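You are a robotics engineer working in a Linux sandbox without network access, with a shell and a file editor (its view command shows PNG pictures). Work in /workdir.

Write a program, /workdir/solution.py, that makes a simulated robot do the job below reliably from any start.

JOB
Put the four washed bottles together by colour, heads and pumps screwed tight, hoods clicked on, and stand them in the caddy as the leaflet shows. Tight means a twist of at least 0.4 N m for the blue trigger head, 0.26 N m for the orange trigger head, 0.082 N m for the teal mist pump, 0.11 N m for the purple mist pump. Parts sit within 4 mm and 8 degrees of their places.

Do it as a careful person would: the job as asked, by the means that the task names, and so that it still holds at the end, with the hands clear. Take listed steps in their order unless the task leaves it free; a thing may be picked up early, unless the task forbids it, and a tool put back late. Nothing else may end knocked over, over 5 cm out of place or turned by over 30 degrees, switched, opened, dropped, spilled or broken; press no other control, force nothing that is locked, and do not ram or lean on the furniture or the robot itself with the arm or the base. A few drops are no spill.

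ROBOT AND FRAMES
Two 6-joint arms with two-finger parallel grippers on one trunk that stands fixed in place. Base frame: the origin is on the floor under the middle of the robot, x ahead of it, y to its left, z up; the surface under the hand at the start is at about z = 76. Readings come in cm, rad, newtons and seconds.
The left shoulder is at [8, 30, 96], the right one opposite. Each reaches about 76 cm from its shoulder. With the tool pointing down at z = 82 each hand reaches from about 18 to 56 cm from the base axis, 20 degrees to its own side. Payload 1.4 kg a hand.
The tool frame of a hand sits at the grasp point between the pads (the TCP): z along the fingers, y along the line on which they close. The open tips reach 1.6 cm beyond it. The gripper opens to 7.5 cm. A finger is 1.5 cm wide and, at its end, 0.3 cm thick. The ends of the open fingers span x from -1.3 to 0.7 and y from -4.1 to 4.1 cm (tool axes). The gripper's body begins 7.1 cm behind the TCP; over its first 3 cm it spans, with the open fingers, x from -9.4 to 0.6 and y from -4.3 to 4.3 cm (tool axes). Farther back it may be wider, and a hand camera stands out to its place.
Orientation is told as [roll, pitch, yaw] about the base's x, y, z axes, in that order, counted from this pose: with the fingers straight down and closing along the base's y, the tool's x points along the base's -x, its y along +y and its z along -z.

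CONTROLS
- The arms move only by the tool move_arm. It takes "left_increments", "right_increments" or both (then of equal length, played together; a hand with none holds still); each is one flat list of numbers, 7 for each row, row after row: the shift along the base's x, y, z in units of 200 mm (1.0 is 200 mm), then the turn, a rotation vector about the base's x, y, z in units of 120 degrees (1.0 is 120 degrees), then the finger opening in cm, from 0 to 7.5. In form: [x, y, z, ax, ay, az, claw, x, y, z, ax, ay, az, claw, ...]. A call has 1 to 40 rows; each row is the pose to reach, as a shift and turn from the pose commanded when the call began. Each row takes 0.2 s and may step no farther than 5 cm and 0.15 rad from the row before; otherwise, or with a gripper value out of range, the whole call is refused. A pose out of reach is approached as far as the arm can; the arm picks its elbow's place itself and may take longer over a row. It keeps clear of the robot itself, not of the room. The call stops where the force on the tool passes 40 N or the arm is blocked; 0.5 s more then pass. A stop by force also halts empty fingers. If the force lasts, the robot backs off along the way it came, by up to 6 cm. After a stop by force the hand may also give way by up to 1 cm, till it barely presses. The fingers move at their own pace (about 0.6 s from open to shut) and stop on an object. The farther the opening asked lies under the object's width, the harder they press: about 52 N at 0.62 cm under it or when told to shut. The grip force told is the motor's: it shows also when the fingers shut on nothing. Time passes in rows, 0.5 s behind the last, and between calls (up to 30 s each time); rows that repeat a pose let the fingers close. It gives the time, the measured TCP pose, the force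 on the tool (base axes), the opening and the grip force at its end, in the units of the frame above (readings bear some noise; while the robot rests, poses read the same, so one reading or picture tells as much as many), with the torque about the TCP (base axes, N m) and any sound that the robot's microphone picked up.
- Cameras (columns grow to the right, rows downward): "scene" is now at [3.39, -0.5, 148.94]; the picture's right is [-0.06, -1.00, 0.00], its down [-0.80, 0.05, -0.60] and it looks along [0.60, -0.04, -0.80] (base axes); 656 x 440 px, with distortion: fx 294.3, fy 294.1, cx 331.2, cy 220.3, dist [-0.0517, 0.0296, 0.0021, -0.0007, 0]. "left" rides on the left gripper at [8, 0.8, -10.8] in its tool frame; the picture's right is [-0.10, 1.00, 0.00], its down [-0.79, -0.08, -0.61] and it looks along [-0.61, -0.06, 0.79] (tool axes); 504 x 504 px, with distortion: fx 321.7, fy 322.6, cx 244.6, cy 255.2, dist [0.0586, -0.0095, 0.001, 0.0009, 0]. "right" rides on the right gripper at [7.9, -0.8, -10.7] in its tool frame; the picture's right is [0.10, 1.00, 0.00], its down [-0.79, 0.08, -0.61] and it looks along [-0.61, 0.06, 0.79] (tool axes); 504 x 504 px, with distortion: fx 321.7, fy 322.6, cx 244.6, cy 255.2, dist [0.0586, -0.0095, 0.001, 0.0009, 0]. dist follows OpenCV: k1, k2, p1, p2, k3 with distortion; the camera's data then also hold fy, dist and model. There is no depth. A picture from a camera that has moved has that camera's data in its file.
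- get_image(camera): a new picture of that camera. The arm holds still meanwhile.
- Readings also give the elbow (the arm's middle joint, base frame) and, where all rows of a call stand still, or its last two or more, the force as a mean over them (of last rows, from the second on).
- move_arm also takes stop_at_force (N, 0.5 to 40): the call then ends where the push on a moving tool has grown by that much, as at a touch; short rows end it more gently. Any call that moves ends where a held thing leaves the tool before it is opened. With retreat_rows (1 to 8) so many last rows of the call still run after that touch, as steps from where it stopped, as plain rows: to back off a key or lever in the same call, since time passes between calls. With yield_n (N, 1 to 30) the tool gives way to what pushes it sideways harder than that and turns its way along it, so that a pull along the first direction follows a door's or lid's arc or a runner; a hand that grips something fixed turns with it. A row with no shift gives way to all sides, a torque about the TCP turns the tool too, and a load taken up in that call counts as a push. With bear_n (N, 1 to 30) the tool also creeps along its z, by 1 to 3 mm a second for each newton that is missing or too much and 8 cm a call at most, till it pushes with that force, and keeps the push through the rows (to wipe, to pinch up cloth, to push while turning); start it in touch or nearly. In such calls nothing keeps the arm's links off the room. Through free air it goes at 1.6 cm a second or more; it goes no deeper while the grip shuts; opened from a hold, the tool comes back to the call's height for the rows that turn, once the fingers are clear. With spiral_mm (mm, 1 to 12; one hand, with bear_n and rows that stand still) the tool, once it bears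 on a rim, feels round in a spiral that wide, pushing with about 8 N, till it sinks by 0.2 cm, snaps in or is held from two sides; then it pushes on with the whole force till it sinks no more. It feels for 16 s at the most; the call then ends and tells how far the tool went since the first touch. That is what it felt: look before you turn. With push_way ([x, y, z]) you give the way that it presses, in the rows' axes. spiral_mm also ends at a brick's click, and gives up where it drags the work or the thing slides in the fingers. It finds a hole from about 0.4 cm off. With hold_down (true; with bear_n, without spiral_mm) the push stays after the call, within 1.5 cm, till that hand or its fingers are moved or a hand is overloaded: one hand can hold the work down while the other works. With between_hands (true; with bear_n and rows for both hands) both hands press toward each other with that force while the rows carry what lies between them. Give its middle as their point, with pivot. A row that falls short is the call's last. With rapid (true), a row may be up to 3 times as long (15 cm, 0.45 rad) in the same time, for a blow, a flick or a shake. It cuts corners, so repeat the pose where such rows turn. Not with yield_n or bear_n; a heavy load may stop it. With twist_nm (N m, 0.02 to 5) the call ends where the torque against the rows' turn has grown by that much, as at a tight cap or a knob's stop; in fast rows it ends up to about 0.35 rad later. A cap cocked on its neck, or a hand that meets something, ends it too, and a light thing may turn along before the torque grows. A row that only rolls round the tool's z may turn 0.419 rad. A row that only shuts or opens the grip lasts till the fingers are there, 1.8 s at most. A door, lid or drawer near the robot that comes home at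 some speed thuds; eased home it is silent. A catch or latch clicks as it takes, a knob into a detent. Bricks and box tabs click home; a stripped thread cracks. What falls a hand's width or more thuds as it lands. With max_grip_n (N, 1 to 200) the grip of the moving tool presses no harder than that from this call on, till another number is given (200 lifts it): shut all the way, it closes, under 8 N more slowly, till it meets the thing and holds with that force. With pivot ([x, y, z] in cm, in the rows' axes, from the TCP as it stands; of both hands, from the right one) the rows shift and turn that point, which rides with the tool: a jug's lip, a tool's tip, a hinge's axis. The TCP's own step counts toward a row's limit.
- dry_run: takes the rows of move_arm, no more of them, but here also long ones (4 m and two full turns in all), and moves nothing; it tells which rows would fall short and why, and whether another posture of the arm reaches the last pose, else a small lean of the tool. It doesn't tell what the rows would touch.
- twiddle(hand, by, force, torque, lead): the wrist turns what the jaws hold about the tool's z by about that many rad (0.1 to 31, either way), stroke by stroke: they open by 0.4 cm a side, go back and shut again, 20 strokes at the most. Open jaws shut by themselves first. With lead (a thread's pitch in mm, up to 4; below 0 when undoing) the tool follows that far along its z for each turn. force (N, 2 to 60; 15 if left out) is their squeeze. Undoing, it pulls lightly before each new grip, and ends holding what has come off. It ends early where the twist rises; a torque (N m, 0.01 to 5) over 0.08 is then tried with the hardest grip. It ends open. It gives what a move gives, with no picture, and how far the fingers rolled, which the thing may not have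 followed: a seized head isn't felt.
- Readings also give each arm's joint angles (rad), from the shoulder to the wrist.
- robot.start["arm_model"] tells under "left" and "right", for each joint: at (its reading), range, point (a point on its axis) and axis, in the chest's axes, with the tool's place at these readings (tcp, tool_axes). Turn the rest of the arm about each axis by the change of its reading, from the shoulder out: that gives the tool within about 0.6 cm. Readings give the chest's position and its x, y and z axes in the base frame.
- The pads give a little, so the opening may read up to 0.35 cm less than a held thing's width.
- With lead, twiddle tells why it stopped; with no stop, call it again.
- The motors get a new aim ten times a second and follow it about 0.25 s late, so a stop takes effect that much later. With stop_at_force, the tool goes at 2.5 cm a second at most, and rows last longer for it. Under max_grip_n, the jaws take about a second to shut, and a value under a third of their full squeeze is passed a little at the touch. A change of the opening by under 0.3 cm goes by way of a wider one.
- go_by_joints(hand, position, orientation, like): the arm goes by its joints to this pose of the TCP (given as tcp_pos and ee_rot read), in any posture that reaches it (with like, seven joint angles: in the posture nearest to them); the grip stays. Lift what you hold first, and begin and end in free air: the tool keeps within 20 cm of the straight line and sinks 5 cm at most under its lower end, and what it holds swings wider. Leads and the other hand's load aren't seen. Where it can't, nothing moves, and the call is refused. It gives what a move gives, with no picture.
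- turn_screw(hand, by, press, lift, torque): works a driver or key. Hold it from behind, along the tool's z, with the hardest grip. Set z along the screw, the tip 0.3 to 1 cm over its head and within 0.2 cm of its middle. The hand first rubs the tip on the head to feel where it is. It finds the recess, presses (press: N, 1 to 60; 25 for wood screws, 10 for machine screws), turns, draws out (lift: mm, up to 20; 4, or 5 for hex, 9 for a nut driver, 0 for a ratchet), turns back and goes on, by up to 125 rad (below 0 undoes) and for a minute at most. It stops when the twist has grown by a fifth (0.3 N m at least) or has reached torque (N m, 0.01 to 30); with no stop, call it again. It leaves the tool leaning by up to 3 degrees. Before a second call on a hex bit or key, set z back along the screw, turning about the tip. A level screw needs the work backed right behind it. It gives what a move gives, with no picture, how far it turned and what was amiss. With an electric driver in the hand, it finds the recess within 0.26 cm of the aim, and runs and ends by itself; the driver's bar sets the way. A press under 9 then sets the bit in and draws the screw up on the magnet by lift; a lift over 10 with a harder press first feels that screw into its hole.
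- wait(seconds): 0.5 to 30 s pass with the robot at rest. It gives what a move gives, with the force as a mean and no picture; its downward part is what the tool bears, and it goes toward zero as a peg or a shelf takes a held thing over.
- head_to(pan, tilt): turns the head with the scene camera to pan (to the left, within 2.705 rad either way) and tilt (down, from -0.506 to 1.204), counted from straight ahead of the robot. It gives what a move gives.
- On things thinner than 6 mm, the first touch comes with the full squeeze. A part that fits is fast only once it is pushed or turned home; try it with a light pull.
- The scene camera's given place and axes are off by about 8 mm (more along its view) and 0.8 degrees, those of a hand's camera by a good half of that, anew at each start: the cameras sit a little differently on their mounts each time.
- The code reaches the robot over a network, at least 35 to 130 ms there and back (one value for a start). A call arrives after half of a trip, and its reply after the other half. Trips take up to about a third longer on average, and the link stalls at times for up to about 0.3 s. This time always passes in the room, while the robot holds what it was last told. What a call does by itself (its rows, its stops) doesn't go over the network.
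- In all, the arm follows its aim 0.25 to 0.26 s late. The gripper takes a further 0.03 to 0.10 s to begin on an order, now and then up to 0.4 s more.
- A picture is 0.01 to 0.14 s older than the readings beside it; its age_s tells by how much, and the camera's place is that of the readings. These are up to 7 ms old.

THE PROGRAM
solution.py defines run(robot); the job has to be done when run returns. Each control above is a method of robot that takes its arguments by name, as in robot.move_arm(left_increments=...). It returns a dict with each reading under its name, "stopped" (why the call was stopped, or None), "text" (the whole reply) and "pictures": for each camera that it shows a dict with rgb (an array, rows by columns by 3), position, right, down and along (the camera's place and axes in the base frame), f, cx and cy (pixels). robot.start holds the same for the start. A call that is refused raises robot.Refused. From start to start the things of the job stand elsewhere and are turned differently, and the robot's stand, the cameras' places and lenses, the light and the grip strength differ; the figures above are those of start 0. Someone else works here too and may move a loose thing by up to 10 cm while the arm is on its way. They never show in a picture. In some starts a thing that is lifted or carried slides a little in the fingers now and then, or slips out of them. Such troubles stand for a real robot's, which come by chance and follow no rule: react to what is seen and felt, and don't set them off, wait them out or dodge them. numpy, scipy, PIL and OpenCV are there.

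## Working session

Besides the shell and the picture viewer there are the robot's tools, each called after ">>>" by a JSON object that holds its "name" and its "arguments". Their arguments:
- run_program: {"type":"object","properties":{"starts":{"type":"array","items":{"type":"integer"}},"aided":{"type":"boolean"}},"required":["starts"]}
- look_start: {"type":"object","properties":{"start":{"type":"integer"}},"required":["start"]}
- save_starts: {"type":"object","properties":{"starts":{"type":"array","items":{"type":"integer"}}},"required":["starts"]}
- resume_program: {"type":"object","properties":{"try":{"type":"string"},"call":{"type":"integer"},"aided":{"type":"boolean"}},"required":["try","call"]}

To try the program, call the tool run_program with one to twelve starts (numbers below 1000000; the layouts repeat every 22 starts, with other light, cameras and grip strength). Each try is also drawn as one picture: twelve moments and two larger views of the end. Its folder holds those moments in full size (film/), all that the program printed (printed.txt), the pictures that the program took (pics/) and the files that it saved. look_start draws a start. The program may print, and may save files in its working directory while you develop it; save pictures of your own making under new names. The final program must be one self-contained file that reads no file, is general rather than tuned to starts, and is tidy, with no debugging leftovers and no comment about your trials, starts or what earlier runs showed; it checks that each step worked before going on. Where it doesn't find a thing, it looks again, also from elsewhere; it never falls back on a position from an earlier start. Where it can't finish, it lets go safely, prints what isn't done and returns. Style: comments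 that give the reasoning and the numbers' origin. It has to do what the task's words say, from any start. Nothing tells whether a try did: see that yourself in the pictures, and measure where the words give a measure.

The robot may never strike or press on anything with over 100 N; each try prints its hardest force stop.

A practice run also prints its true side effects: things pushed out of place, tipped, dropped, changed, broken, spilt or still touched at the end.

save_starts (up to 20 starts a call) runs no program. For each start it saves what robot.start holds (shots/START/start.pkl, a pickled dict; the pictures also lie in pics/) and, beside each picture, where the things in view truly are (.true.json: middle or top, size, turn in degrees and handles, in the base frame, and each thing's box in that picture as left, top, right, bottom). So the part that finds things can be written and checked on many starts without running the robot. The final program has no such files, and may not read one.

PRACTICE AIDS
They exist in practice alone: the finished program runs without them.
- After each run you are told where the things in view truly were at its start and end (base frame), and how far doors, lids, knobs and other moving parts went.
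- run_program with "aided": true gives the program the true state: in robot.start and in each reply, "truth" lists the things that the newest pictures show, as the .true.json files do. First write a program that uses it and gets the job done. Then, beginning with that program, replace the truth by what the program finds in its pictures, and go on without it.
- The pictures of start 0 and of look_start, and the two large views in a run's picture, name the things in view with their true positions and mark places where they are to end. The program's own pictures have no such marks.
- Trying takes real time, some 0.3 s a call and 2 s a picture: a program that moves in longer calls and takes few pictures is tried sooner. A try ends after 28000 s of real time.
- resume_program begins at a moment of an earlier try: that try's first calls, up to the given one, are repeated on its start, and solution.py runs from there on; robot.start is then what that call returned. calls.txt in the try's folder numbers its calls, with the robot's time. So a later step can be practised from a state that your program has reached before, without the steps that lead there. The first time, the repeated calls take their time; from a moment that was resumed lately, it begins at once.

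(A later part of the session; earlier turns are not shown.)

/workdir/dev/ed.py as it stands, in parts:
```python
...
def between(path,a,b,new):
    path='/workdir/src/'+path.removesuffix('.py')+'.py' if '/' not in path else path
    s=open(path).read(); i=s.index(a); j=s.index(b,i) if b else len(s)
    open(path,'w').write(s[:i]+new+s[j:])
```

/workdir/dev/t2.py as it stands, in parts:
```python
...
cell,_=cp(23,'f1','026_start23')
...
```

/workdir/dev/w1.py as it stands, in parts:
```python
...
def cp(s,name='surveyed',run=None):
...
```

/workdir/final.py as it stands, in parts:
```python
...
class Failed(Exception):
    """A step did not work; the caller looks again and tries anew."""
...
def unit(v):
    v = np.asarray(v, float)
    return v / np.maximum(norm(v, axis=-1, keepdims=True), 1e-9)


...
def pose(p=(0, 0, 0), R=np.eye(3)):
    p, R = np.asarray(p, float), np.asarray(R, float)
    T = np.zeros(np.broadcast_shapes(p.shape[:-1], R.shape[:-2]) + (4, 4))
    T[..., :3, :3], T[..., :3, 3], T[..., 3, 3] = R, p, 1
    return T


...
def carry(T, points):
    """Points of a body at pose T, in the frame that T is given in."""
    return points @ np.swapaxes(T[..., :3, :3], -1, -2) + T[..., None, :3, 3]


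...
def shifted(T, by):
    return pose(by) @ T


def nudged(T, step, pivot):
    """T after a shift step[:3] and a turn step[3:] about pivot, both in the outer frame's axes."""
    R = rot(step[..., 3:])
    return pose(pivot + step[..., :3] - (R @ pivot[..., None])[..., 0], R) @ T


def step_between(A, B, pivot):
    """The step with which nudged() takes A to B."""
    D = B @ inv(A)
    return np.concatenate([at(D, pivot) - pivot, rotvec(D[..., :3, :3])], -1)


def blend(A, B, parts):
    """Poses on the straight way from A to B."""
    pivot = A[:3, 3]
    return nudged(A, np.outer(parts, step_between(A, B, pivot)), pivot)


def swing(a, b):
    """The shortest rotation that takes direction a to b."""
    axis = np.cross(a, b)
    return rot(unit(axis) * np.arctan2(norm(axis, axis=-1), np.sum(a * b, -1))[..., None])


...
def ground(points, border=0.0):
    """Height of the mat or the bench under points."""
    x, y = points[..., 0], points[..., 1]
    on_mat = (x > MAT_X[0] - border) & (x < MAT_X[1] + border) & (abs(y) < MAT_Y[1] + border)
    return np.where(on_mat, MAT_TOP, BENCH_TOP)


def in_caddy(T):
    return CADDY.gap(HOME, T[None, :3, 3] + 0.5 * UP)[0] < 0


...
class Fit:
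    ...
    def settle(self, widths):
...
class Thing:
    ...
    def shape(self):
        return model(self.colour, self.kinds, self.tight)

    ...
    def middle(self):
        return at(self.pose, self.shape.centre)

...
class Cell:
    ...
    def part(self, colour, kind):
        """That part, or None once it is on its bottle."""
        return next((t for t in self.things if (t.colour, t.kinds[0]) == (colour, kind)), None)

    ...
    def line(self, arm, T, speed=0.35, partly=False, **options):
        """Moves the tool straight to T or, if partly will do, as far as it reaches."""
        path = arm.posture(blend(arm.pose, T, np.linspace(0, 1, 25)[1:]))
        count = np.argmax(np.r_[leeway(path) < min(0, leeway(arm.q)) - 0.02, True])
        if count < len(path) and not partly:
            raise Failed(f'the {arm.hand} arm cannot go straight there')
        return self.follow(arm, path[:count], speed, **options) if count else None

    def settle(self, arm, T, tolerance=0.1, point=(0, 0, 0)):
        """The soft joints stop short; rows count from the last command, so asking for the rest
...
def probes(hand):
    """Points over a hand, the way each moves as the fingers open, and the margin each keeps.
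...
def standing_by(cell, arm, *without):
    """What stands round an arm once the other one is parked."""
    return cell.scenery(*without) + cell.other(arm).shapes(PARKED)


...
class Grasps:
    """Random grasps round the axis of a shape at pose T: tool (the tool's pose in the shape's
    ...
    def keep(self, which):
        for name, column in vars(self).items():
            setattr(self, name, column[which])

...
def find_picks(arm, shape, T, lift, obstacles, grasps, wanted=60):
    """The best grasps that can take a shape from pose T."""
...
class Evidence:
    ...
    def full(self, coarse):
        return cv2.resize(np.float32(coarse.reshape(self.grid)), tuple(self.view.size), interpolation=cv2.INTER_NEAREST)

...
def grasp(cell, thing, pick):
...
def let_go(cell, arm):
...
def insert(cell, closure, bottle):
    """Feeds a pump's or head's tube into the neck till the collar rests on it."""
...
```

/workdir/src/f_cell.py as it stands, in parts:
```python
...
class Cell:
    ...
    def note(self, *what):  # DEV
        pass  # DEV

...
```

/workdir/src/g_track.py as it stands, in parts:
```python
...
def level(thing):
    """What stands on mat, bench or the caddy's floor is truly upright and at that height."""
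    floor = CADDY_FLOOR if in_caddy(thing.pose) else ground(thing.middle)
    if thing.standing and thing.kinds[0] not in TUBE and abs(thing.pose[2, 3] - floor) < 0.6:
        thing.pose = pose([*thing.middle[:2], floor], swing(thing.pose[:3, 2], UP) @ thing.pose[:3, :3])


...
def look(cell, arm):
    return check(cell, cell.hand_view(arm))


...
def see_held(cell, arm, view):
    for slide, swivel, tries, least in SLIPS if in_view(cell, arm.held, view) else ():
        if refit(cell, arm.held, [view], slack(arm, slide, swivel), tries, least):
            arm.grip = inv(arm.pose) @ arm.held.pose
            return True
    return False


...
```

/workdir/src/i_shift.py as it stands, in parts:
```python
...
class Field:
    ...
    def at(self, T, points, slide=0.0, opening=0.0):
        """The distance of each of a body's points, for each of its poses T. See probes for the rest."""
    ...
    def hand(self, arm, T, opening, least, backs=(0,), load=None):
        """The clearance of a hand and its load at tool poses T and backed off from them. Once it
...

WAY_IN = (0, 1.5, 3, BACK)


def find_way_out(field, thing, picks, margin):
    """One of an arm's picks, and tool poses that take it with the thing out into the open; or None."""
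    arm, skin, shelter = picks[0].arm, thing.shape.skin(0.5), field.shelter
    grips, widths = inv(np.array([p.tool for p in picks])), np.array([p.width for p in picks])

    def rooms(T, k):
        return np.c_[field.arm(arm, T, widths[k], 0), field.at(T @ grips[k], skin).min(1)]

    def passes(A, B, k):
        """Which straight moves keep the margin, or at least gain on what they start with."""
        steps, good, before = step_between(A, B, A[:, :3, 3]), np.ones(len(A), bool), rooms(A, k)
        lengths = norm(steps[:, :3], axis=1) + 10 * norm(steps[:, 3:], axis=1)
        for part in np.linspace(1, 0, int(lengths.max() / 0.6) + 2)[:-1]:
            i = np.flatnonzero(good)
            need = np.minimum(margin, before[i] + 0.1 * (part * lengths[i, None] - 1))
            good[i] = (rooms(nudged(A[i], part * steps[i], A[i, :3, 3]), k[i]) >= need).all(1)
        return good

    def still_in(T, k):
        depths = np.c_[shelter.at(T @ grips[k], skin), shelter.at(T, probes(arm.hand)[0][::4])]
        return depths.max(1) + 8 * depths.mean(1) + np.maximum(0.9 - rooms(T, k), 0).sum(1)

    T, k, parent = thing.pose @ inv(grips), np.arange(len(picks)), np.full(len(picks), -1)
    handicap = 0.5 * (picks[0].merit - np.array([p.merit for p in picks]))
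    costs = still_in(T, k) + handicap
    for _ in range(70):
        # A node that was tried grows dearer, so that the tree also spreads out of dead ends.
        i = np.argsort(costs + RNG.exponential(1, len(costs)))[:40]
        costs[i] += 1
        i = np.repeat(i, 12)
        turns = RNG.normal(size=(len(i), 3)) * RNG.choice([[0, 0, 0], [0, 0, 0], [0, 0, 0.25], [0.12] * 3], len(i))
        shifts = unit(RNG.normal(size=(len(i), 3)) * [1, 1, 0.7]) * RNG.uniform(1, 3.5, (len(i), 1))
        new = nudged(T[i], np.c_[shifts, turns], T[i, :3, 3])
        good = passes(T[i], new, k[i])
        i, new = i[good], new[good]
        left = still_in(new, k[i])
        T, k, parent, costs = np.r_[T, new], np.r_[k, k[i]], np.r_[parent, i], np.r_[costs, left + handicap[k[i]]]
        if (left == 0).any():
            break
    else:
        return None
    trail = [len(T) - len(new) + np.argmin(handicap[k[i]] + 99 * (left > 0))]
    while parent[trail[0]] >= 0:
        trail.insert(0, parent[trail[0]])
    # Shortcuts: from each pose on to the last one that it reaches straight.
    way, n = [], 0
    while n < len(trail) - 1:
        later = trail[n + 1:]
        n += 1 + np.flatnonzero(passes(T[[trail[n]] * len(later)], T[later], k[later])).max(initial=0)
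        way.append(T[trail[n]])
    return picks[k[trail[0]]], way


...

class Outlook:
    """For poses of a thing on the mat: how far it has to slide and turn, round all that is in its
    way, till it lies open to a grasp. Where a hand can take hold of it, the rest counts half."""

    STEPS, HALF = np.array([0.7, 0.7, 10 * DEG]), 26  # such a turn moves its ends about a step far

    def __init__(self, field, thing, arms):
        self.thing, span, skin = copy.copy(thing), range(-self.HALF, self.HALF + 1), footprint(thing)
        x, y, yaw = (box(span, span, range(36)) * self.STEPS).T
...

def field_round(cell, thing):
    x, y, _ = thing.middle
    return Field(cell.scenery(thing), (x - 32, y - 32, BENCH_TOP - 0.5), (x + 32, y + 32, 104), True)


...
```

```bash
cd /workdir; cat src/g_track.py src/d_view.py
```

```text
# ---------------------------------------------------------------------------------------------
# Keeping track of things that have been found
# ---------------------------------------------------------------------------------------------

def without_spin(thing, cover):
    """A round thing's turn about its own axis does not show, so a fit shall leave it alone."""
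    keep = np.eye(6)
    if thing.round:
        keep[3:, 3:] -= 0.99 * np.outer(thing.pose[:3, 2], thing.pose[:3, 2])
    return keep @ cover @ keep.T


def resting(thing, shift, turn):
    """Covariance for a thing that may have moved along its support, but hardly off it."""
    if abs(thing.pose[2, 2]) > 0.995:
        return spread([shift, shift, 0.06], [0.4, 0.4, turn] if thing.kinds[0] == 'body' else [1, 1, turn])
    return spread([shift, shift, 0.15], [turn / 2, turn / 2, turn])


def level(thing):
    """What stands on mat, bench or the caddy's floor is truly upright and at that height."""
    floor = CADDY_FLOOR if in_caddy(thing.pose) else ground(thing.middle)
    if thing.standing and thing.kinds[0] not in TUBE and abs(thing.pose[2, 3] - floor) < 0.6:
        thing.pose = pose([*thing.middle[:2], floor], swing(thing.pose[:3, 2], UP) @ thing.pose[:3, :3])


def in_view(cell, thing, view, least=30):
    return len(Trace(view, [(thing.shape, thing.pose)], thing.middle, in_the_way(cell, thing), 3).uv) > least


def refit(cell, thing, views, cover, tries=2, least=0.68):
    """Moves a thing's noted pose to where the views show it and returns that Fit, or None if they
    do not show it there."""
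    parts, cover = [(thing.shape, thing.pose)], without_spin(thing, cover)
    fit = max((Fit(views, parts, thing.middle, cover, in_the_way(cell, thing), 3) for _ in range(tries)),
              key=lambda f: f.support)
    cell.note('fit', thing, views, fit)
    T = fit.move @ thing.pose
    if fit.count > 20 and fit.support > least and any(agreement(cell, view, thing, T) > 0.2 for view in views):
        thing.pose, thing.missing = T, False
        return fit


def agreement(cell, view, thing, T):
    """How much of its colour a view shows where a thing at pose T has it; 1 if too little of that is
    in sight. At the right pose this is above 0.25, and nearly always above 0.5."""
    towards = at(inv(T), view.pose[:3, 3]) - thing.shape.centre
    points, white, _ = (table[np.argmax(SIDES @ towards)] for table in looks(thing.shape))
    points = carry(T, points[~white])
    seen = view.shows(points, in_the_way(cell, thing, 0.3))
    if seen.sum() < 8 or seen.mean() < 0.4:
        return 1.0
    return lookup(view.paint(thing.colour), view.project(points[seen])[0]).mean()


def check(cell, view):
    """Notes the things that a view shows to be gone from their places."""
    for thing in cell.things:
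        if thing.pose is not None and not cell.holder(thing) and agreement(cell, view, thing, thing.pose) < 0.2:
            thing.missing = True
            cell.note('text', thing, 'MISSING')
    return view


def look(cell, arm):
    return check(cell, cell.hand_view(arm))


def see_resting(cell, arm, thing, *views):
    """Finds a thing that should rest about where it is noted; failing that, looks wider and wider.
    One view tells little about some turns, which a wide search would so leave to chance."""
    level(thing)
    if any(in_view(cell, thing, view) for view in views):
        doubt = arm.doubt(arm.q, thing.middle)
        for shift, turn, tries, least in ((0.15, 1.5, 1, 0.85), (0.3, 4, 2, 0.76), (0.7, 10, 4, 0.66)):
            if refit(cell, thing, views, resting(thing, shift, turn) + doubt, tries, least):
                thing.inspected = least > 0.7
                return
        thing.missing = True
    if thing.missing:
        raise Failed(f'the {thing} is not where it was')


def slack(arm, slide, swivel):
    """Covariance of a held thing. Flat pads fix it sideways, but it can slide along them, swivel
    between them, and roll a little about its own axis."""
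    axes, thing = np.kron(np.eye(2), arm.pose[:3, :3]), arm.held
    axes[:3, 3:] = np.cross(arm.pose[:3, :3].T, thing.middle - arm.pose[:3, 3]).T
    cover = axes @ spread([slide, 0.05, slide], [0.7, swivel, 0.7]) @ axes.T
    cover[3:, 3:] += np.outer(thing.pose[:3, 2], thing.pose[:3, 2]) * (0.6 * swivel * DEG) ** 2
    return cover


SLIPS = ((0.1, 1.5, 1, 0.86), (0.25, 5, 2, 0.78), (0.6, 14, 5, 0.68))  # slide, swivel, tries, least support


def see_held(cell, arm, view):
    for slide, swivel, tries, least in SLIPS if in_view(cell, arm.held, view) else ():
        if refit(cell, arm.held, [view], slack(arm, slide, swivel), tries, least):
            arm.grip = inv(arm.pose) @ arm.held.pose
            return True
    return False


def fit_base(cell, view, base, reach=1.0):
    """Fits what a held thing is to go on or in: a bottle, or else the caddy. None if too little shows."""
    shape, T = (base.shape, base.pose) if base else (CADDY, HOME)
    blockers = [blocker for blocker in in_the_way(cell, base) if blocker[0] is not shape]
    fit = Fit([view], [(shape, T)], at(T, shape.high * UP), spread(0.2 * reach, 0.3 * reach), blockers, 3)
    cell.note('text', f'base n{fit.count} sup{fit.support:.2f}', fit.step)
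    return fit if fit.count > 60 and fit.support > 0.7 else None


def sight(cell, arm, base, goal=None):
    """Finds exactly how a held thing stands to its base (see fit_base). One camera tells little
    along its line of sight, and a hand's own often does not show the base at all, so the other
    hand looks too. Given the tool's goal it goes where it sees well and is out of the way, else it
    looks from where it is. Each view is tied to the base, so that the arms' errors cancel."""
    thing, other = arm.held, cell.other(arm)
    views = [look(cell, arm)]
    see_held(cell, arm, views[0])
    if not other.parked:
        views.append(look(cell, other))
    views = [view for view in views if (in_view(cell, base, view, 70) if base else fit_base(cell, view, None))]
    if goal is not None and not other.held:
        low = carry(thing.pose, thing.shape.skin(1.2))
        points = np.vstack([low, low[low[:, 2] < low[:, 2].min() + 5] * [1, 1, 0] + (low[:, 2].min() - 2) * UP])
        beside = [part for T in (arm.pose, goal, backed(goal, BACK)) for part in arm.shapes(arm.posture(T), FULL_OPEN)]
        for _ in range(2 - len(views)):
            views += filter(None, [look_at(cell, [other], points, 23, views, [thing, base], beside)])
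    if base:
        see_resting(cell, other if len(views) > 1 else arm, base, *views)
    tied = [(view, fit) for view in views for fit in [fit_base(cell, view, base)] if fit]
    for view, fit in tied:
        view.pose = inv(fit.move) @ view.pose
    pivot, views = thing.middle, [view for view, _ in tied]
    doubt = 1.5 * arm.doubt(arm.q, pivot) + spread(0.08, 0.3)
    for slide, swivel, tries, least in SLIPS if views else ():
        fit = refit(cell, thing, views, slack(arm, slide, swivel) + doubt, tries + 1, least - 0.06)
        if fit:
            # Part of the difference is the arm's error, the rest lies in the grip.
            seen, cover = thing.pose, np.linalg.inv(fit.weight + fit.prior) + slack(arm, slide, swivel) + spread(0.1, 1)
            arm.learn(arm.q, seen @ inv(arm.grip), np.linalg.inv(cover), pivot)
            arm.grip = inv(arm.tool(arm.q)) @ seen
            arm.locate()
            return True
    return False


def inspect(cell, thing):
    """What lies is seen from close by and from two sides before a grasp is chosen for it; a hood
    from both its ends."""
    if thing.standing or thing.inspected:
        return
    views, hood = [], thing.kinds == ('hood',)
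    for way in (1, -1):
        points, side = carry(thing.pose, thing.shape.skin(1.5)), hood * way * thing.pose[:3, 2]
        views += filter(None, [look_at(cell, cell.arms.values(), points, 19, views, [thing], side=side)])
    if views and not refit(cell, thing, views, spread(0.35, 5), 3):
        thing.missing = True
        raise Failed(f'the {thing} is not where it was')
    if hood:
        set_right_way_round(cell, thing, views)
    thing.inspected = True


def find_missing(cell):
    """Looks for what is gone from its place: from the head, then round where it was, then elsewhere."""
    lost = [thing for thing in cell.things if thing.missing]
    if not lost:
        return
    hints = [thing.middle for thing in lost if thing.pose is not None]
    for thing in lost:
        thing.pose = None
    cell.wary = True
    try:
        park(cell, *cell.arms.values())
        views = [check(cell, cell.scene_view())]
        for x, y, _ in hints[:2]:
            views += filter(None, [look_at(cell, cell.arms.values(), area((x - 9, x + 9), (y - 9, y + 9)), 27, views)])
    finally:
        cell.wary = False
    survey(cell, [thing for thing in cell.things if thing.missing], views)


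# ---------------------------------------------------------------------------------------------
# Pictures, and fitting a shape's outline to them
# ---------------------------------------------------------------------------------------------

def camera_pose(picture):
    u, _, v = np.linalg.svd(np.c_[picture['right'], picture['down'], picture['along']])
    return pose(picture['position'], u @ v)


def sample(image, uv):
    """Bilinear values of an image at a 2-D array of pixel places."""
    return cv2.remap(image, uv.astype(np.float32), None, cv2.INTER_LINEAR, borderMode=cv2.BORDER_REPLICATE)


def lookup(image, uv):
    """Nearest values of an image at any array of pixel places; the border counts for all beyond."""
    u = np.clip(uv[..., 0] + 0.5, 0, image.shape[1] - 1).astype(np.int32)
    v = np.clip(uv[..., 1] + 0.5, 0, image.shape[0] - 1).astype(np.int32)
    return image[v, u]


def chroma(rgb):
    """Red against green, blue against both, and brightness; as logarithms, so shade hardly tells."""
    r, g, b = np.moveaxis(np.log(rgb + 12), -1, 0)
    return np.stack([r - g, b - (r + g) / 2, (r + g + b) / 3], -1)


def ramp(x, low, high):
    return np.clip((x - low) / (high - low), 0, 1)


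# The mat is the reference against each camera's colour cast; white lies this far from it. Round
# white, each colour has its hue and the saturation at which it parts from tray, rack and mat.
WHITE = np.float32([-0.12, 0.19, 0])
PALE = ('white', 'tube', 'grey', 'tray')
HUES = {'teal': (158, 0.2), 'blue': (113, 0.28), 'purple': (66, 0.18), 'orange': (-50, 0.45)}


class View:
    """An undistorted picture with its camera's pose."""

    def __init__(self, picture, camera):
        self.pose, self.f = camera, picture['f']
        self.centre = np.array([picture['cx'], picture['cy']])
        lens = np.array([[self.f, 0, picture['cx']], [0, picture['fy'], picture['cy']], [0, 0, 1]])
        ideal = lens.copy()
        ideal[1, 1] = self.f
        self.size = np.array(picture['rgb'].shape[1::-1])
        maps = cv2.initUndistortRectifyMap(lens, np.array(picture['dist'], float), None, ideal,
                                           tuple(self.size), cv2.CV_32FC1)
        self.rgb = cv2.remap(np.float32(picture['rgb']), *maps, cv2.INTER_LINEAR, borderMode=cv2.BORDER_REPLICATE)
        # Logarithms make an edge equally strong in light and in shade. Colour counts more than
        # brightness, since shadows change only the latter.
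        r, g, b = cv2.split(np.log(cv2.GaussianBlur(self.rgb, (0, 0), 0.7) + 30))
        self.tones = cv2.merge([(r + g + b) / 3, 1.3 * (r - g), 1.3 * (b - (r + g) / 2)])
        # A patch of pure black is no part of the room, and its border is no edge.
        self.lit = cv2.erode(np.uint8(cv2.blur(self.rgb.max(2), (9, 9)) > 2.5), np.ones((21, 21))) > 0
        self.robot, self.cache = [], {}  # robot: (shape, pose in the camera's frame) of what it saw of itself

    def project(self, points):
        local = carry(inv(self.pose), points)
        depth = np.maximum(local[..., 2], 1e-3)
        return local[..., :2] / depth[..., None] * self.f + self.centre, depth

    def rays(self, uv):
        return np.c_[(uv - self.centre) / self.f, np.ones(len(uv))] @ self.pose[:3, :3].T

    def shows(self, points, blockers, border=4):
        """Which points lie in the picture with nothing in front of them."""
        uv, depth = self.project(points)
        seen = (depth > 2) & (uv > border).all(1) & (uv < self.size - border).all(1) & lookup(self.lit, uv)
        eye = self.pose[:3, 3]
        for shape, T, grow in blockers + [(s, self.pose @ T, grow) for s, T, grow in self.robot]:
            i = np.flatnonzero(seen)
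            seen[i] = shape.entry(T, eye, points[i] - eye, grow) > 1
        return seen

    def find_mat(self, blockers, otherwise):
        """The mat's chroma in this picture, if enough of it shows."""
        points = box(np.arange(-16, 13, 1.5), np.arange(-37, 38, 1.5), [MAT_TOP])
        points = points[self.shows(points, blockers)]
        self.mat = np.median(chroma(lookup(self.rgb, self.project(points)[0])), 0) if len(points) > 60 else otherwise
        return self.mat

    @cached_property
    def tints(self):
        return np.float32(chroma(cv2.GaussianBlur(self.rgb, (0, 0), 0.8)) - self.mat - WHITE)

    def paint(self, colour):
        """How surely each pixel has that colour, from 0 to 1."""
        if colour not in self.cache:
            (x, y, light), (hue, least) = cv2.split(self.tints), HUES[colour]
            self.cache[colour] = (ramp(abs(wrap(np.arctan2(y, x) - hue * DEG)), 30 * DEG, 17 * DEG)
                                  * ramp(np.hypot(x, y), least - 0.06, least + 0.06) * ramp(light, -1.7, -1.4))
        return self.cache[colour]

    def edge_field(self, blur):
        """Thinned edges as complex numbers of twice their normal's angle, blurred. Matched with an
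        outline's direction it is about 1 on an edge and averages out in print and other clutter."""
        if 'edges' not in self.cache:
            gx, gy = (cv2.Sobel(self.tones, cv2.CV_32F, *d, scale=1 / 8) for d in ((1, 0), (0, 1)))
            field = np.dstack([(gx * gx - gy * gy).sum(2), 2 * (gx * gy).sum(2)])
            power = cv2.magnitude(field[..., 0], field[..., 1]) + 1e-9
            strength = np.sqrt(power)
            ridge = np.clip((strength - 0.75 * cv2.blur(strength, (7, 7))) / (strength + 0.02), 0, 1)
            self.cache['edges'] = field * (ridge / power)[..., None]
        if blur not in self.cache:
            field = cv2.GaussianBlur(self.cache['edges'], (0, 0), blur) * (1.6 * blur)
            field /= np.maximum(1, cv2.magnitude(field[..., 0], field[..., 1]))[..., None]
            field[[0, -1]] = field[:, [0, -1]] = 0
            self.cache[blur] = field[..., 0] + 1j * field[..., 1]
        return self.cache[blur]


class Trace:
    """The visible outline of some shapes in one view, and how it moves when they take a step."""

    def __init__(self, view, parts, pivot, blockers, pixels):
        self.view, eye, found = view, view.pose[:3, 3], []
        for shape, T in parts:
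            points, along, out, paints = shape.outline(at(inv(T), eye), pixels / view.f)
            found.append((carry(T, points), along @ T[:3, :3].T, out @ T[:3, :3].T, paints))
        points, along, out, paints = map(np.concatenate, zip(*found))
        seen = view.shows(points, [(s, T, -0.03) for s, T in parts] + blockers)
        self.share = seen.mean() if len(seen) else 0
        self.points, self.along, out, self.paints = points[seen], along[seen], out[seen], paints[seen]
        self.uv, depth = view.project(self.points)
        R = view.pose[:3, :3].T
        lens = (view.f * R[:2] - (self.uv - view.centre)[:, :, None] * R[2]) / depth[:, None, None]
        self.motion = np.concatenate([lens, np.cross((self.points - pivot)[:, None], lens)], 2)
        normal = unit((lens @ self.along[..., None])[:, ::-1, 0] * [1, -1])
        self.normal = normal * np.where(np.sum(normal * (lens @ out[..., None])[..., 0], 1) < 0, -1, 1)[:, None]
        self.slope = (self.normal[:, None] @ self.motion)[:, 0]

    def firm(self, shapes):
        """Which points have unlike paints on their two sides, so that an edge has to show there."""
        found, rays = self.paints != 'crease', self.view.rays(self.uv + 3 * self.normal)
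        for shape, T in shapes:
            eye = at(inv(T), self.view.pose[:3, 3])
            for solid in shape.solids:
                i = np.flatnonzero(found & np.isin(self.paints, PALE if solid.paint in PALE else solid.paint))
                if len(i):
                    found[i] = solid.entry(eye, rays[i] @ T[:3, :3], 0) == np.inf
        return found

    def match(self, steps, blur):
        """Summed edge support for each of many trial steps."""
        uv = self.uv + (steps @ self.motion.reshape(-1, 6).T).reshape(len(steps), -1, 2)
        way = (self.normal[:, 0] - 1j * self.normal[:, 1]).astype(np.complex64) ** 2
        return (lookup(self.view.edge_field(blur), uv) @ way).real

    def profiles(self, reach):
        """Edge likelihood along each point's normal, in half pixels."""
        offsets = np.arange(-reach - 0.5, reach + 0.6, 0.5)
        uv = self.uv[:, None] + offsets[:, None] * self.normal[:, None]
        aside = 1.2 * self.normal[:, None, ::-1] * [1, -1]
        tones = sum(sample(self.view.tones, uv + k * aside) for k in (-1, 0, 1)) / 3
        change = norm(tones[:, 2:] - tones[:, :-2], axis=2)
        crest = (change / cv2.dilate(change, np.ones((1, 9))).clip(1e-6)) ** 4
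        return offsets[1:-1], crest * change ** 2 / (change ** 2 + 0.03 ** 2)


class Fit:
    """Moves parts (shapes with poses) as one body till their outline lies on the views' edges.

    cover is the covariance of the first guess, as a step about pivot. A wide one starts with a
    random search on blurred edges; the last stages settle to a fraction of a pixel. The results
    are move (the rigid correction), weight (its inverse covariance from the pictures alone),
    count (outline points in view) and support (the share of them that found an edge, of those
    where one has to show).
    """

    def __init__(self, views, parts, pivot, cover, blockers=(), pixels=5):
        self.views, self.parts, self.pivot, self.pixels = views, parts, pivot, pixels
        self.blockers, self.prior = list(blockers), np.linalg.inv(cover)
        self.move, self.weight, self.count, self.support = np.eye(4), np.zeros((6, 6)), 0, 0.0
        if self.trace():
            self.search(cover)
        for widths in ((3, 2, 1.5), (1.5, 1, 0.8, 0.8)):
            if self.trace():
                self.settle(widths)
        if self.count > 10:
            shapes = [(s, self.move @ T) for s, T in parts] + [b[:2] for b in self.blockers] + [(TRAY_RIM, TRAY_POSE)]
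            firm = np.concatenate([t.firm(shapes) for t in self.traces])
            self.support = np.average(self.found, weights=0.1 + firm)

    def trace(self):
        self.step = step_between(np.eye(4), self.move, self.pivot)
        self.here = at(self.move, self.pivot)
        parts = [(shape, self.move @ T) for shape, T in self.parts]
        self.traces = [Trace(v, parts, self.here, self.blockers, self.pixels) for v in self.views]
        self.traces = [t for t in self.traces if len(t.uv) > 5]
        self.count = sum(len(t.uv) for t in self.traces)
        return self.count > 10

    def search(self, cover):
        slope = np.vstack([t.slope for t in self.traces])
        mean = np.zeros(6)
        for _ in range(8):
            pixels = np.sqrt(np.mean(np.sum(slope @ cover * slope, 1)))
            if pixels < 1.3:
                break
            blur = 8 if pixels > 16 else 4 if pixels > 6 else 2
            steps = mean + RNG.normal(size=(400, 6)) @ np.linalg.cholesky(cover).T
            steps[0] = mean
            # Neighbouring points err together, so the whole outline counts as 150 witnesses at most.
            score = sum(t.match(steps, blur) for t in self.traces) * min(1, 150 / self.count)
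            best = steps[np.argsort(0.5 * np.sum(steps @ self.prior * steps, 1) - score)[:20]]
            mean, cover = (best[0] + best[:8].mean(0)) / 2, 0.6 * np.cov(best.T) + 0.15 * cover
        self.move = nudged(self.move, mean, self.here)

    def settle(self, widths):
        offsets, likely = zip(*(t.profiles(2.5 * widths[0] + 1) for t in self.traces))
        offsets, likely = offsets[0], np.vstack(likely)
        slope, step = np.vstack([t.slope for t in self.traces]), np.zeros(6)
        for width in np.repeat(widths, 2):
            pull = likely * np.exp(-0.5 * ((offsets - (slope @ step)[:, None]) / width) ** 2)
            total = pull.sum(1) + 1e-9
            trust = (total / (total + 0.6)) ** 2 * min(1, 150 / self.count) / width ** 2
            self.weight = slope.T * trust @ slope
            step = np.linalg.solve(self.weight + self.prior,
                                   slope.T @ (trust * (pull @ offsets) / total) - self.prior @ self.step)
        self.found = total > 0.7
        self.move = nudged(self.move, step, self.here)
```

```bash
cd /workdir; grep -n "^def \|^class " src/g_sight.py; sed -n '/^def laid/,/^def [a-z_]*(/p' src/g_sight.py | head -30; sed -n '/^def look_at/,/^def [a-k,m-z]/p' src/g_sight.py; cat dev/t2.py dev/t1.py dev/e.sh
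```

```text
7:def in_the_way(cell, thing, grow=0.03):
12:def look_at(cell, arms, points, distance, earlier=(), without=(), beside=(), side=(0, 0, 0)):
51:def area(xs, ys):
60:def looks(shape):
78:class Evidence:
149:def weigh(evidences, thing, T):
153:def laid(shape, guesses):
162:def ways_to_rest(thing):
173:def first_guesses(thing, evidences, way):
198:def candidates(thing, evidences, way, obstacles):
234:def search(cell, thing, evidences):
263:def set_right_way_round(cell, hood, views):
287:def overview(cell):
296:def survey(cell, lost, views):
def laid(shape, guesses):
    """Poses from rows of x, y, yaw, tilt, roll and a height, or 0 for lying on mat or bench."""
    x, y, yaw, tilt, roll, height = guesses.T
    T = pose(np.c_[x, y, 0 * x]) @ spin(2, yaw) @ spin(1, tilt) @ spin(2, roll)
    corners = carry(T, shape.corners[::3])
    T[:, 2, 3] = np.where(height > 0, height, (ground(corners) - corners[..., 2]).max(1))
    return T


def ways_to_rest(thing):
def look_at(cell, arms, points, distance, earlier=(), without=(), beside=(), side=(0, 0, 0)):
    """A picture of points from about that distance, by whichever of arms shows most of them from
    a side that the earlier views have not, or from the side given. None if no hand can get there.
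    The other arm is parked first, unless it is at work; beside is then the room that it needs."""
    target, count, found = points.mean(0), 8000, []
    for arm in arms:
        blockers = FURNITURE + cell.loose(arm.held, *without) + cell.other(arm).shapes() * bool(beside)
        ways = at(spin(2, RNG.uniform(-np.pi, np.pi, count)) @ spin(1, RNG.uniform(0.6 if beside else 0.2, 1.3, count)), UP)
        far = distance * RNG.uniform(0.85, 1.4, count)
        # The camera aims below the target, which so stays above the fingers in the picture.
        cameras = (pose(target + far[:, None] * ways, swing(UP, -ways))
                   @ spin(2, RNG.uniform(-np.pi, np.pi, count)) @ spin(0, RNG.uniform(-0.45, -0.1, count)))
        postures = arm.posture(cameras @ inv(arm.mount))
        novelty = np.min([np.sin(angle(ways, v.pose[:3, 3] - target)) for v in earlier] + [np.full(count, 0.9)], 0)
        merits = (1.5 * novelty - 4 * abs(ways @ side - 0.65) - far / distance - 0.1 * norm(postures - arm.q, axis=1)
                  + np.minimum(leeway(postures), 0.3))
        usable = (leeway(postures) > 0.12) & (above_bench(cameras @ inv(arm.mount), arm.opening) > 3 + TALLEST * cell.wary)
        chosen = np.flatnonzero(usable)
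        chosen = chosen[np.argsort(-merits[chosen] - RNG.uniform(0, 0.7, len(chosen)))[:240 if beside else 80]]
        obstacles = standing_by(cell, arm) + list(beside)
        for i in chosen[clearance(arm, postures[chosen], arm.opening, obstacles, arm.load) > 1.7][:70] if len(chosen) else ():
            eye, tool, local = cameras[i, :3, 3], cameras[i] @ inv(arm.mount), carry(inv(cameras[i]), points)
            slope = local[:, :2] / local[:, 2:]
            seen = (abs(slope) < 0.7).all(1) & (slope[:, 1] < 0.35)
            for shape, T in blockers + fingers(tool, arm.opening) + ([(arm.held.shape, tool @ arm.grip)] if arm.held else []):
                seen &= shape.entry(T, eye, points - eye) > 1
            found.append((merits[i] + 3 * seen.mean(), arm, postures[i]))
    for _, arm, posture in sorted(found, key=lambda f: -f[0])[:3]:
        try:
            if not beside:
                park(cell, cell.other(arm))
            travel(cell, arm, posture)
            view = cell.hand_view(arm)
            view.robot += [(arm.held.shape, inv(arm.mount) @ arm.grip, 0.3)] if arm.held else []
            return view
        except Failed:
            continue


def area(xs, ys):
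from w1 import *
from top import topview
cell,_=cp(23,'f1','026_start23')
t=cell.part('blue','head'); print(t.pose)
for x in cell.things: print(x,x.pose[:3,3],x.pose[:3,2])
t0=time.time(); field=field_round(cell,t); print('field',time.time()-t0)
for arm in cell.arms.values():
    t0=time.time()
    grasps=Grasps(t.shape,t.pose,40000); n0=len(grasps.tool)
    ab=above_bench(t.pose@grasps.tool,grasps.opening)
    h=field.hand(arm,t.pose@grasps.tool,grasps.opening,.12,WAY_IN)
    a=field.arm(arm,t.pose@grasps.tool,grasps.opening,.12,WAY_IN)
    print(arm.hand,n0,(ab>.2).sum(),(h>.12).sum(),(a>.12).sum(),np.unique(grasps.what[h>.12],return_counts=True))
    grasps.keep(a>.12)
    picks=find_picks(arm,t.shape,t.pose,0,standing_by(cell,arm,t),grasps,20); print(len(picks),time.time()-t0)
    for p in picks[:4]: print(desc(p,t.pose))
    for m in (.6,.24) if picks else ():
      for k in range(3):
        t0=time.time(); r=find_way_out(field,t,picks[:8],m); print(m,r and [(T[:3,3]-(t.pose@r[0].tool)[:3,3]).round(1).tolist() for T in r[1]],time.time()-t0)
cv2.imwrite('/workdir/v/a.png',topview(FURNITURE+[(TRAY,TRAY_POSE)]+cell.loose(),(-20,19),(-48,-8),14,[]))
from w1 import *
cell,_=cp(27,'f4','026_start27')
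arm=cell.arms['right']; t=cell.part('blue','head'); b=cell.part('blue','body')
t.missing=False; arm.held=t; arm.locate()
class Pk: pass
p=arm.pick=Pk(); p.arm=arm; p.what='tube'; p.opening=2.6; p.width=.4
g=stopovers(cell,t); print(len(g.poses), np.unique(g.poses[:,2,:].round(2),axis=0))
print(find_place(cell,arm,g))
T=g.poses@inv(arm.grip); op=np.full(len(T),2.6)
lw=reachable(arm,T,op,3); print(np.sort(lw)[::-1][:12])
i=np.argsort(-lw)[:6]
print(room(arm,T[i],op[i],op[i]*0+.4,3,standing_by(cell,arm,t)))
print(T[i][:,:3,3]); print(arm.posture(T[i]))
print(T[0][:3,:3])
#!/bin/bash
# edit script from stdin, kept in /tmp/last_edit.py
(echo "import sys; sys.path.insert(0,'/workdir/dev')"; echo "from ed import *"; cat) > /tmp/last_edit.py
rm -rf /tmp/src_bak; cp -r /workdir/src /tmp/src_bak
python /tmp/last_edit.py || { cp /tmp/src_bak/*.py /workdir/src/; echo "EDIT ROLLED BACK"; }
```

```bash
cd /workdir; dev/e.sh <<'EOF'
between('i_shift.py', 'def find_way_out', 'class Outlook', '''def find_way_out(field, thing, picks, margin):
    """One of an arm's picks, and tool poses that take it with the thing out into the open; or None."""
    arm, skin, shelter = picks[0].arm, thing.shape.skin(0.4), field.shelter
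    grips, widths = inv(np.array([p.tool for p in picks])), np.array([p.width for p in picks])

    def rooms(T, k):
        return np.c_[field.hand(arm, T, widths[k], 0), field.at(T @ grips[k], skin).min(1)]

    def extend(A, steps, k):
        """Goes along straight moves while they keep the margin, or at least gain on what they start
        with; in steps shorter than a rack's leg is thick. Returns the ends, and which got anywhere."""
        lengths = norm(steps[:, :3], axis=1) + 10 * norm(steps[:, 3:], axis=1)
        ends, before, got, i = A.copy(), rooms(A, k).clip(0), np.zeros(len(A)), np.arange(len(A))
        while len(i):
            far = np.minimum(got[i] + 0.3, lengths[i])
            on = nudged(A[i], steps[i] * (far / lengths[i])[:, None], A[i, :3, 3])
            good = (rooms(on, k[i]) >= np.minimum(margin, before[i] + 0.1 * (far[:, None] - 1))).all(1)
            i = i[good]
            ends[i], got[i] = on[good], far[good]
            i = i[got[i] < lengths[i]]
        return ends, (got > 0.8) & (field.arm(arm, ends, widths[k], 0) > 0)

    def still_in(T, k):
        depths = np.c_[shelter.at(T @ grips[k], skin), shelter.at(T, probes(arm.hand)[0][::4])]
        return depths.max(1) + 8 * depths.mean(1) + np.maximum(0.9 - rooms(T, k), 0).sum(1)

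    T, k, parent = thing.pose @ inv(grips), np.arange(len(picks)), np.full(len(picks), -1)
    handicap = 0.5 * (picks[0].merit - np.array([p.merit for p in picks]))
    costs, tries = still_in(T, k) + handicap, np.zeros(len(T))
    for _ in range(50):
        # A place that was tried grows dearer, so that the tree also spreads out of dead ends.
        places = np.unique(np.c_[k, T[:, :3, 3] // 2], axis=0, return_inverse=True)[1].ravel()
        i = np.argsort(costs + np.bincount(places, tries)[places] + RNG.exponential(1, len(T)))
        i = i[np.sort(np.unique(places[i], return_index=True)[1])[:30]]
        tries[i] += 1
        i = np.resize(i, 360)
        turns = RNG.normal(size=(len(i), 3)) * RNG.choice([[0, 0, 0], [0, 0, 0], [0, 0, 0.3], [0.15] * 3], len(i))
        ways = RNG.normal(size=(len(i), 3)) * RNG.choice([[1, 1, 0.7], [1, 1, 0.2], [1, 0.1, 0.1], [0.1, 1, 0.1]], len(i))
        new, good = extend(T[i], np.c_[unit(ways) * RNG.uniform(1, 6, (len(i), 1)), turns], k[i])
        i, new = i[good], new[good]
        left = still_in(new, k[i])
        T, k, parent = np.r_[T, new], np.r_[k, k[i]], np.r_[parent, i]
        costs, tries = np.r_[costs, left + handicap[k[i]]], np.r_[tries, 0 * left]
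        if (left == 0).any():
            break
    else:
        return None
    trail = [len(T) - len(new) + np.argmin(handicap[k[i]] + 99 * (left > 0))]
    while parent[trail[0]] >= 0:
        trail.insert(0, parent[trail[0]])
    # Shortcuts: from each pose on to the last one that it reaches straight.
    way, n = [], 0
    while n < len(trail) - 1:
        here, later = T[[trail[n]] * (len(trail) - n - 1)], T[trail[n + 1:]]
        ends, good = extend(here, step_between(here, later, here[:, :3, 3]), k[trail[n + 1:]])
        n += 1 + np.flatnonzero(good & np.isclose(ends, later).all((1, 2))).max(initial=0)
        way.append(T[trail[n]])
    return picks[k[trail[0]]], way


def draw_out(cell, thing, pick, way):
    """Follows a way out in short stages. The mat with all on it moves at some 10 N, too little to
    tell from friction; but the soft arm lags by a centimetre at that, and so shows a catch."""
    arm, planned = pick.arm, thing.pose @ pick.tool
    grasp(cell, thing, pick)
    trail, start = [arm.pose], arm.pose
    # The way is one past the furniture, so it shifts with the hand but does not turn with it.
    way = [pose(T[:3, 3] - planned[:3, 3] + start[:3, 3], T[:3, :3] @ planned[:3, :3].T @ start[:3, :3]) for T in way]
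    for A, B in itertools.pairwise([start] + way):
        for T in blend(A, B, np.linspace(0, 1, int(norm((B - A)[:3, 3]) / 2.5) + 2)[1:]):
            stopped = cell.line(arm, T, 0.25, stop_at_force=20)
            lag = step_between(arm.pose, T, T[:3, 3])
            cell.note('text', 'lag', lag, arm.force)
            if stopped or norm(lag[:3]) > 1.1 or norm(lag[3:]) > 4.5 * DEG:
                for back in reversed(trail):
                    cell.line(arm, back, 0.25, stop_at_force=25)
                let_go(cell, arm)
                raise Failed(f'the {thing} is caught on something')
            cell.settle(arm, T, 0.25)
            trail.append(arm.pose)
    see_held(cell, arm, look(cell, arm))


''')
sub('g_track.py', '''    """What stands on mat, bench or the caddy's floor is truly upright and at that height."""
    floor = CADDY_FLOOR if in_caddy(thing.pose) else ground(thing.middle)
    if thing.standing and thing.kinds[0] not in TUBE and abs(thing.pose[2, 3] - floor) < 0.6:
        thing.pose = pose([*thing.middle[:2], floor], swing(thing.pose[:3, 2], UP) @ thing.pose[:3, :3])
''', '''    """What stands on mat, bench or the caddy's floor is truly upright and at that height, and what
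    lies there touches it."""
    floor = CADDY_FLOOR if in_caddy(thing.pose) else ground(thing.middle)
    corners = carry(thing.pose, thing.shape.corners)
    sunk = np.max(ground(corners) - corners[:, 2])
    if thing.standing and thing.kinds[0] not in TUBE and abs(thing.pose[2, 3] - floor) < 0.6:
        thing.pose = pose([*thing.middle[:2], floor], swing(thing.pose[:3, 2], UP) @ thing.pose[:3, :3])
    elif not thing.standing and abs(sunk) < 0.5:
        thing.pose = shifted(thing.pose, sunk * UP)
''')
sub('i_shift.py', '''def field_round(cell, thing):
''', '''def field_round(cell, thing):
    level(thing)
''')
EOF
cd dev; python t2.py 2>&1 | tail -22
```

```text
 [  0.     0.     0.     1.  ]]
teal bottle [-0.07  2.9  77.48] [-0.  0.  1.]
purple bottle [ 0.18 -2.78 77.46] [-0.01 -0.    1.  ]
blue body [ 3.37 27.91 76.67] [ 0.01 -0.01  1.  ]
blue head [ -0.39 -28.94  78.42] [ 0.99 -0.02 -0.17]
orange body [-12.32  13.89  76.66] [-0.   -0.02  1.  ]
orange head [  4.99 -40.33  84.6 ] [-0.01  0.37  0.93]
field 1.0039057731628418
left 25350 14047 454 0 (array(['tube'], dtype='<U6'), array([454]))
0 0.2464151382446289
right 25287 14160 484 143 (array(['tube'], dtype='<U6'), array([484]))
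115 0.3528401851654053
right tube m2.7 op+1.4 z-8.0 | tilt47 az15 p[ -8.3 -28.8  79.8] lw0.70
right tube m2.7 op+1.4 z-8.4 | tilt38 az-17 p[ -8.6 -28.7  79.9] lw0.61
right tube m2.6 op+1.4 z-7.9 | tilt42 az3 p[ -8.2 -28.7  79.5] lw0.65
right tube m2.6 op+0.9 z-8.2 | tilt36 az5 p[ -8.5 -28.8  80. ] lw0.74
0.6 [[-0.2, 10.9, 0.2], [-5.4, 13.2, 0.4], [-7.9, 12.5, 0.6]] 3.1614694595336914
0.6 [[-2.1, 8.0, 1.5], [-6.8, 11.7, 1.4], [-8.6, 9.9, 0.9]] 2.9450700283050537
0.6 None 3.2327041625976562
0.24 None 3.2338876724243164
0.24 [[0.9, 6.3, -0.2], [0.8, 11.3, -1.5], [-8.0, 14.4, 1.7]] 3.9738192558288574
0.24 None 4.227896690368652
```

```bash
cd /workdir; dev/e.sh <<'EOF'
sub('i_shift.py', '''            cell.settle(arm, T, 0.25)
''', '')
sub('i_shift.py', "[:3, 3]) / 2.5) + 2)[1:]):", "[:3, 3]) / 1.5) + 2)[1:]):")
sub('i_shift.py', "places = np.unique(np.c_[k, T[:, :3, 3] // 2], axis=0, return_inverse=True)[1].ravel()", "places = np.unique(T[:, :3, 3] // PL, axis=0, return_inverse=True)[1].ravel()")
sub('i_shift.py', "costs + np.bincount(places, tries)[places]", "costs + WORN * np.bincount(places, tries)[places]")
sub('i_shift.py', "WAY_IN = (0, 1.5, 3, BACK)", "WAY_IN = (0, 1.5, 3, BACK)\nPL, WORN = 2, 1")
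EOF
cat dev/w1.py | head -40; cat > dev/t3.py <<'EOF'
from w1 import *
import lib
G=find_way_out.__globals__
cases=[(23,'f1','026_start23','blue')]+[(s,'surveyed',None,c) for s,c in ((2,'blue'),(6,'orange'),(10,'blue'),(11,'orange'),(14,'blue'),(14,'orange'),(18,'blue'),(19,'orange'),(21,'orange'))]
for s,name,run,col in cases[int(sys.argv[1])::2]:
    cell,_=cp(s,name,run) if run else cp(s)
    t=cell.part(col,'head'); field=field_round(cell,t); ch=[]
    for arm in cell.arms.values():
        picks=[]
        for _ in range(4):
            g=Grasps(t.shape,t.pose,40000); g.keep(field.arm(arm,t.pose@g.tool,g.opening,.12,WAY_IN)>.12)
            picks+=find_picks(arm,t.shape,t.pose,0,standing_by(cell,arm,t),g,20)[:4]
        if picks: ch.append(sorted(picks,key=lambda p:-p.merit))
    if not ch: print(s,col,'no picks'); continue
    picks=max(ch,key=lambda p:p[0].merit)
    for pl,w in ((2,1),(2,3),(1.5,3),(3,3)):
        G['PL'],G['WORN']=pl,w; out=[]
        for m in (.6,.24):
            t0=time.time(); r=[find_way_out(field,t,picks,m) for _ in range(4)]
            out.append(f'{m}: {sum(x is not None for x in r)}/4 legs {[len(x[1]) for x in r if x]} {(time.time()-t0)/4:.1f}s')
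        print(s,col,pl,w,out,flush=True)
EOF
cd dev; (python t3.py 0 > /tmp/a0.txt 2>&1 &  python t3.py 1 > /tmp/a1.txt 2>&1; wait); cat /tmp/a0.txt /tmp/a1.txt
```

```text
from lib import *
def cp(s,name='surveyed',run=None):
    run=run or glob.glob(f'/workdir/runs/02[012]_start{s}')[0].split('/')[-1]
    n,st,extra=pickle.load(open(f'/workdir/runs/{run}/cp_{name}.pkl','rb'))
    cell=Cell(FakeRobot(s%22)); vars(cell).update(st)
    for t in cell.things:
        for k in ('stationed','clicked','inspected','pushes'): vars(t).setdefault(k,False)
    for a in cell.arms.values():
        for k,v in (('snagged',False),('pick',None),('refuge',None)): vars(a).setdefault(k,v)
    cell.read({'text':'',**extra['reply']}); return cell,run
def agree(cell,view,thing,T):
    towards=at(inv(T),view.pose[:3,3])-thing.shape.centre
    points,white,_=(t[np.argmax(SIDES@towards)] for t in looks(thing.shape))
    points=carry(T,points[~white]); n=len(points)
    points=points[view.shows(points,[(s,A,.3) for s,A in FURNITURE+cell.loose(thing)+[(TRAY,TRAY_POSE)]])]
    return len(points)/n,len(points),lookup(view.paint(thing.colour),view.project(points)[0]).mean() if len(points) else 0
if __name__=='__main__':
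  R=[];att=[]
  for s in range(22):
    if s==15: continue
    cell,run=cp(s); views,_=load_survey(run)
    for t in cell.things:
        if t.pose[2,2]<.9: att.append(f"{s}:{t.colour[0]}{t.kinds[0][:2]} t{np.degrees(np.arccos(t.pose[2,2])):.0f} r{np.degrees(np.arctan2(t.pose[2,1],-t.pose[2,0])):.0f} p{t.pose[:3,3].round(1)}")
        for k,v in enumerate(views):
            sh,n,a=agree(cell,v,t,t.pose); u=RNG.uniform(0,7)
            if n>=8 and sh>.4:
                b=agree(cell,v,t,shifted(t.pose,3*np.array([np.cos(u),np.sin(u),0])))
                R.append((a,b[2],s,k,str(t),n,norm(v.pose[:3,3]-t.middle)))
  R.sort(); print(len(R)); [print(np.round(r[:2],2),*r[2:6],round(r[6])) for r in R[:14]]
  print(np.percentile([r[0] for r in R],[1,5,25,50]),np.percentile([r[1] for r in R],[25,50,75,90]))
  print('\n'.join(att))
23 blue 2 1 ['0.6: 4/4 legs [3, 4, 2, 2] 1.3s', '0.24: 4/4 legs [3, 4, 2, 2] 1.0s']
23 blue 2 3 ['0.6: 4/4 legs [3, 2, 4, 3] 0.5s', '0.24: 4/4 legs [3, 2, 3, 3] 0.8s']
23 blue 1.5 3 ['0.6: 4/4 legs [2, 2, 4, 2] 0.9s', '0.24: 4/4 legs [2, 3, 3, 4] 0.9s']
23 blue 3 3 ['0.6: 4/4 legs [3, 3, 3, 3] 0.4s', '0.24: 4/4 legs [2, 2, 2, 3] 0.4s']
6 orange 2 1 ['0.6: 4/4 legs [5, 3, 4, 3] 0.6s', '0.24: 4/4 legs [3, 3, 3, 3] 0.3s']
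6 orange 2 3 ['0.6: 4/4 legs [3, 3, 4, 4] 0.4s', '0.24: 4/4 legs [3, 3, 5, 3] 0.4s']
6 orange 1.5 3 ['0.6: 4/4 legs [3, 5, 4, 4] 0.5s', '0.24: 4/4 legs [3, 3, 3, 3] 0.3s']
6 orange 3 3 ['0.6: 4/4 legs [4, 4, 3, 5] 0.5s', '0.24: 4/4 legs [3, 5, 3, 3] 0.3s']
11 orange 2 1 ['0.6: 4/4 legs [1, 1, 1, 1] 0.2s', '0.24: 4/4 legs [1, 1, 1, 1] 0.1s']
11 orange 2 3 ['0.6: 4/4 legs [1, 1, 1, 1] 0.1s', '0.24: 4/4 legs [1, 1, 1, 1] 0.0s']
11 orange 1.5 3 ['0.6: 4/4 legs [1, 1, 1, 1] 0.0s', '0.24: 4/4 legs [1, 1, 1, 1] 0.0s']
11 orange 3 3 ['0.6: 4/4 legs [1, 1, 1, 2] 0.1s', '0.24: 4/4 legs [1, 1, 1, 1] 0.0s']
14 orange 2 1 ['0.6: 4/4 legs [1, 1, 1, 1] 0.1s', '0.24: 4/4 legs [1, 1, 1, 1] 0.0s']
14 orange 2 3 ['0.6: 4/4 legs [1, 1, 1, 1] 0.0s', '0.24: 4/4 legs [1, 1, 1, 1] 0.0s']
14 orange 1.5 3 ['0.6: 4/4 legs [1, 1, 1, 1] 0.0s', '0.24: 4/4 legs [1, 1, 1, 1] 0.0s']
14 orange 3 3 ['0.6: 4/4 legs [1, 1, 1, 1] 0.0s', '0.24: 4/4 legs [1, 1, 1, 1] 0.0s']
19 orange 2 1 ['0.6: 4/4 legs [4, 4, 3, 3] 0.5s', '0.24: 4/4 legs [2, 2, 3, 2] 0.3s']
19 orange 2 3 ['0.6: 4/4 legs [3, 4, 3, 4] 0.4s', '0.24: 4/4 legs [2, 3, 2, 2] 0.3s']
19 orange 1.5 3 ['0.6: 4/4 legs [4, 4, 3, 4] 0.3s', '0.24: 4/4 legs [3, 3, 3, 4] 0.3s']
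19 orange 3 3 ['0.6: 4/4 legs [4, 4, 4, 4] 0.4s', '0.24: 4/4 legs [2, 2, 4, 2] 0.3s']
2 blue 2 1 ['0.6: 4/4 legs [1, 1, 1, 1] 0.2s', '0.24: 4/4 legs [1, 1, 1, 1] 0.1s']
2 blue 2 3 ['0.6: 4/4 legs [1, 1, 1, 1] 0.1s', '0.24: 4/4 legs [1, 1, 1, 1] 0.1s']
2 blue 1.5 3 ['0.6: 4/4 legs [1, 1, 1, 1] 0.1s', '0.24: 4/4 legs [1, 1, 1, 1] 0.1s']
2 blue 3 3 ['0.6: 4/4 legs [1, 1, 1, 1] 0.1s', '0.24: 4/4 legs [1, 1, 1, 1] 0.1s']
10 blue 2 1 ['0.6: 4/4 legs [1, 2, 1, 1] 0.1s', '0.24: 4/4 legs [1, 2, 2, 1] 0.1s']
10 blue 2 3 ['0.6: 4/4 legs [1, 3, 2, 1] 0.1s', '0.24: 4/4 legs [1, 1, 1, 1] 0.1s']
10 blue 1.5 3 ['0.6: 4/4 legs [1, 2, 1, 1] 0.1s', '0.24: 4/4 legs [1, 1, 1, 1] 0.1s']
10 blue 3 3 ['0.6: 4/4 legs [1, 2, 1, 1] 0.1s', '0.24: 4/4 legs [1, 2, 2, 1] 0.1s']
14 blue 2 1 ['0.6: 4/4 legs [2, 2, 1, 3] 0.3s', '0.24: 4/4 legs [2, 2, 2, 2] 0.2s']
14 blue 2 3 ['0.6: 4/4 legs [2, 2, 2, 3] 0.2s', '0.24: 4/4 legs [2, 2, 2, 2] 0.2s']
14 blue 1.5 3 ['0.6: 4/4 legs [1, 2, 2, 3] 0.1s', '0.24: 4/4 legs [2, 2, 2, 2] 0.1s']
14 blue 3 3 ['0.6: 4/4 legs [2, 2, 1, 2] 0.2s', '0.24: 4/4 legs [2, 1, 2, 2] 0.2s']
18 blue 2 1 ['0.6: 4/4 legs [1, 1, 1, 3] 0.5s', '0.24: 4/4 legs [1, 2, 1, 1] 0.3s']
18 blue 2 3 ['0.6: 4/4 legs [2, 1, 1, 1] 0.4s', '0.24: 4/4 legs [1, 1, 1, 2] 0.3s']
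18 blue 1.5 3 ['0.6: 4/4 legs [2, 2, 1, 1] 0.3s', '0.24: 4/4 legs [1, 2, 1, 1] 0.3s']
18 blue 3 3 ['0.6: 4/4 legs [2, 1, 2, 1] 0.3s', '0.24: 4/4 legs [3, 1, 1, 1] 0.2s']
21 orange 2 1 ['0.6: 4/4 legs [2, 1, 2, 1] 0.2s', '0.24: 4/4 legs [1, 1, 1, 1] 0.1s']
21 orange 2 3 ['0.6: 4/4 legs [2, 1, 1, 2] 0.1s', '0.24: 4/4 legs [1, 1, 1, 1] 0.1s']
21 orange 1.5 3 ['0.6: 4/4 legs [1, 1, 1, 2] 0.1s', '0.24: 4/4 legs [1, 1, 1, 1] 0.1s']
21 orange 3 3 ['0.6: 4/4 legs [1, 1, 1, 1] 0.1s', '0.24: 4/4 legs [1, 1, 2, 1] 0.2s']
```

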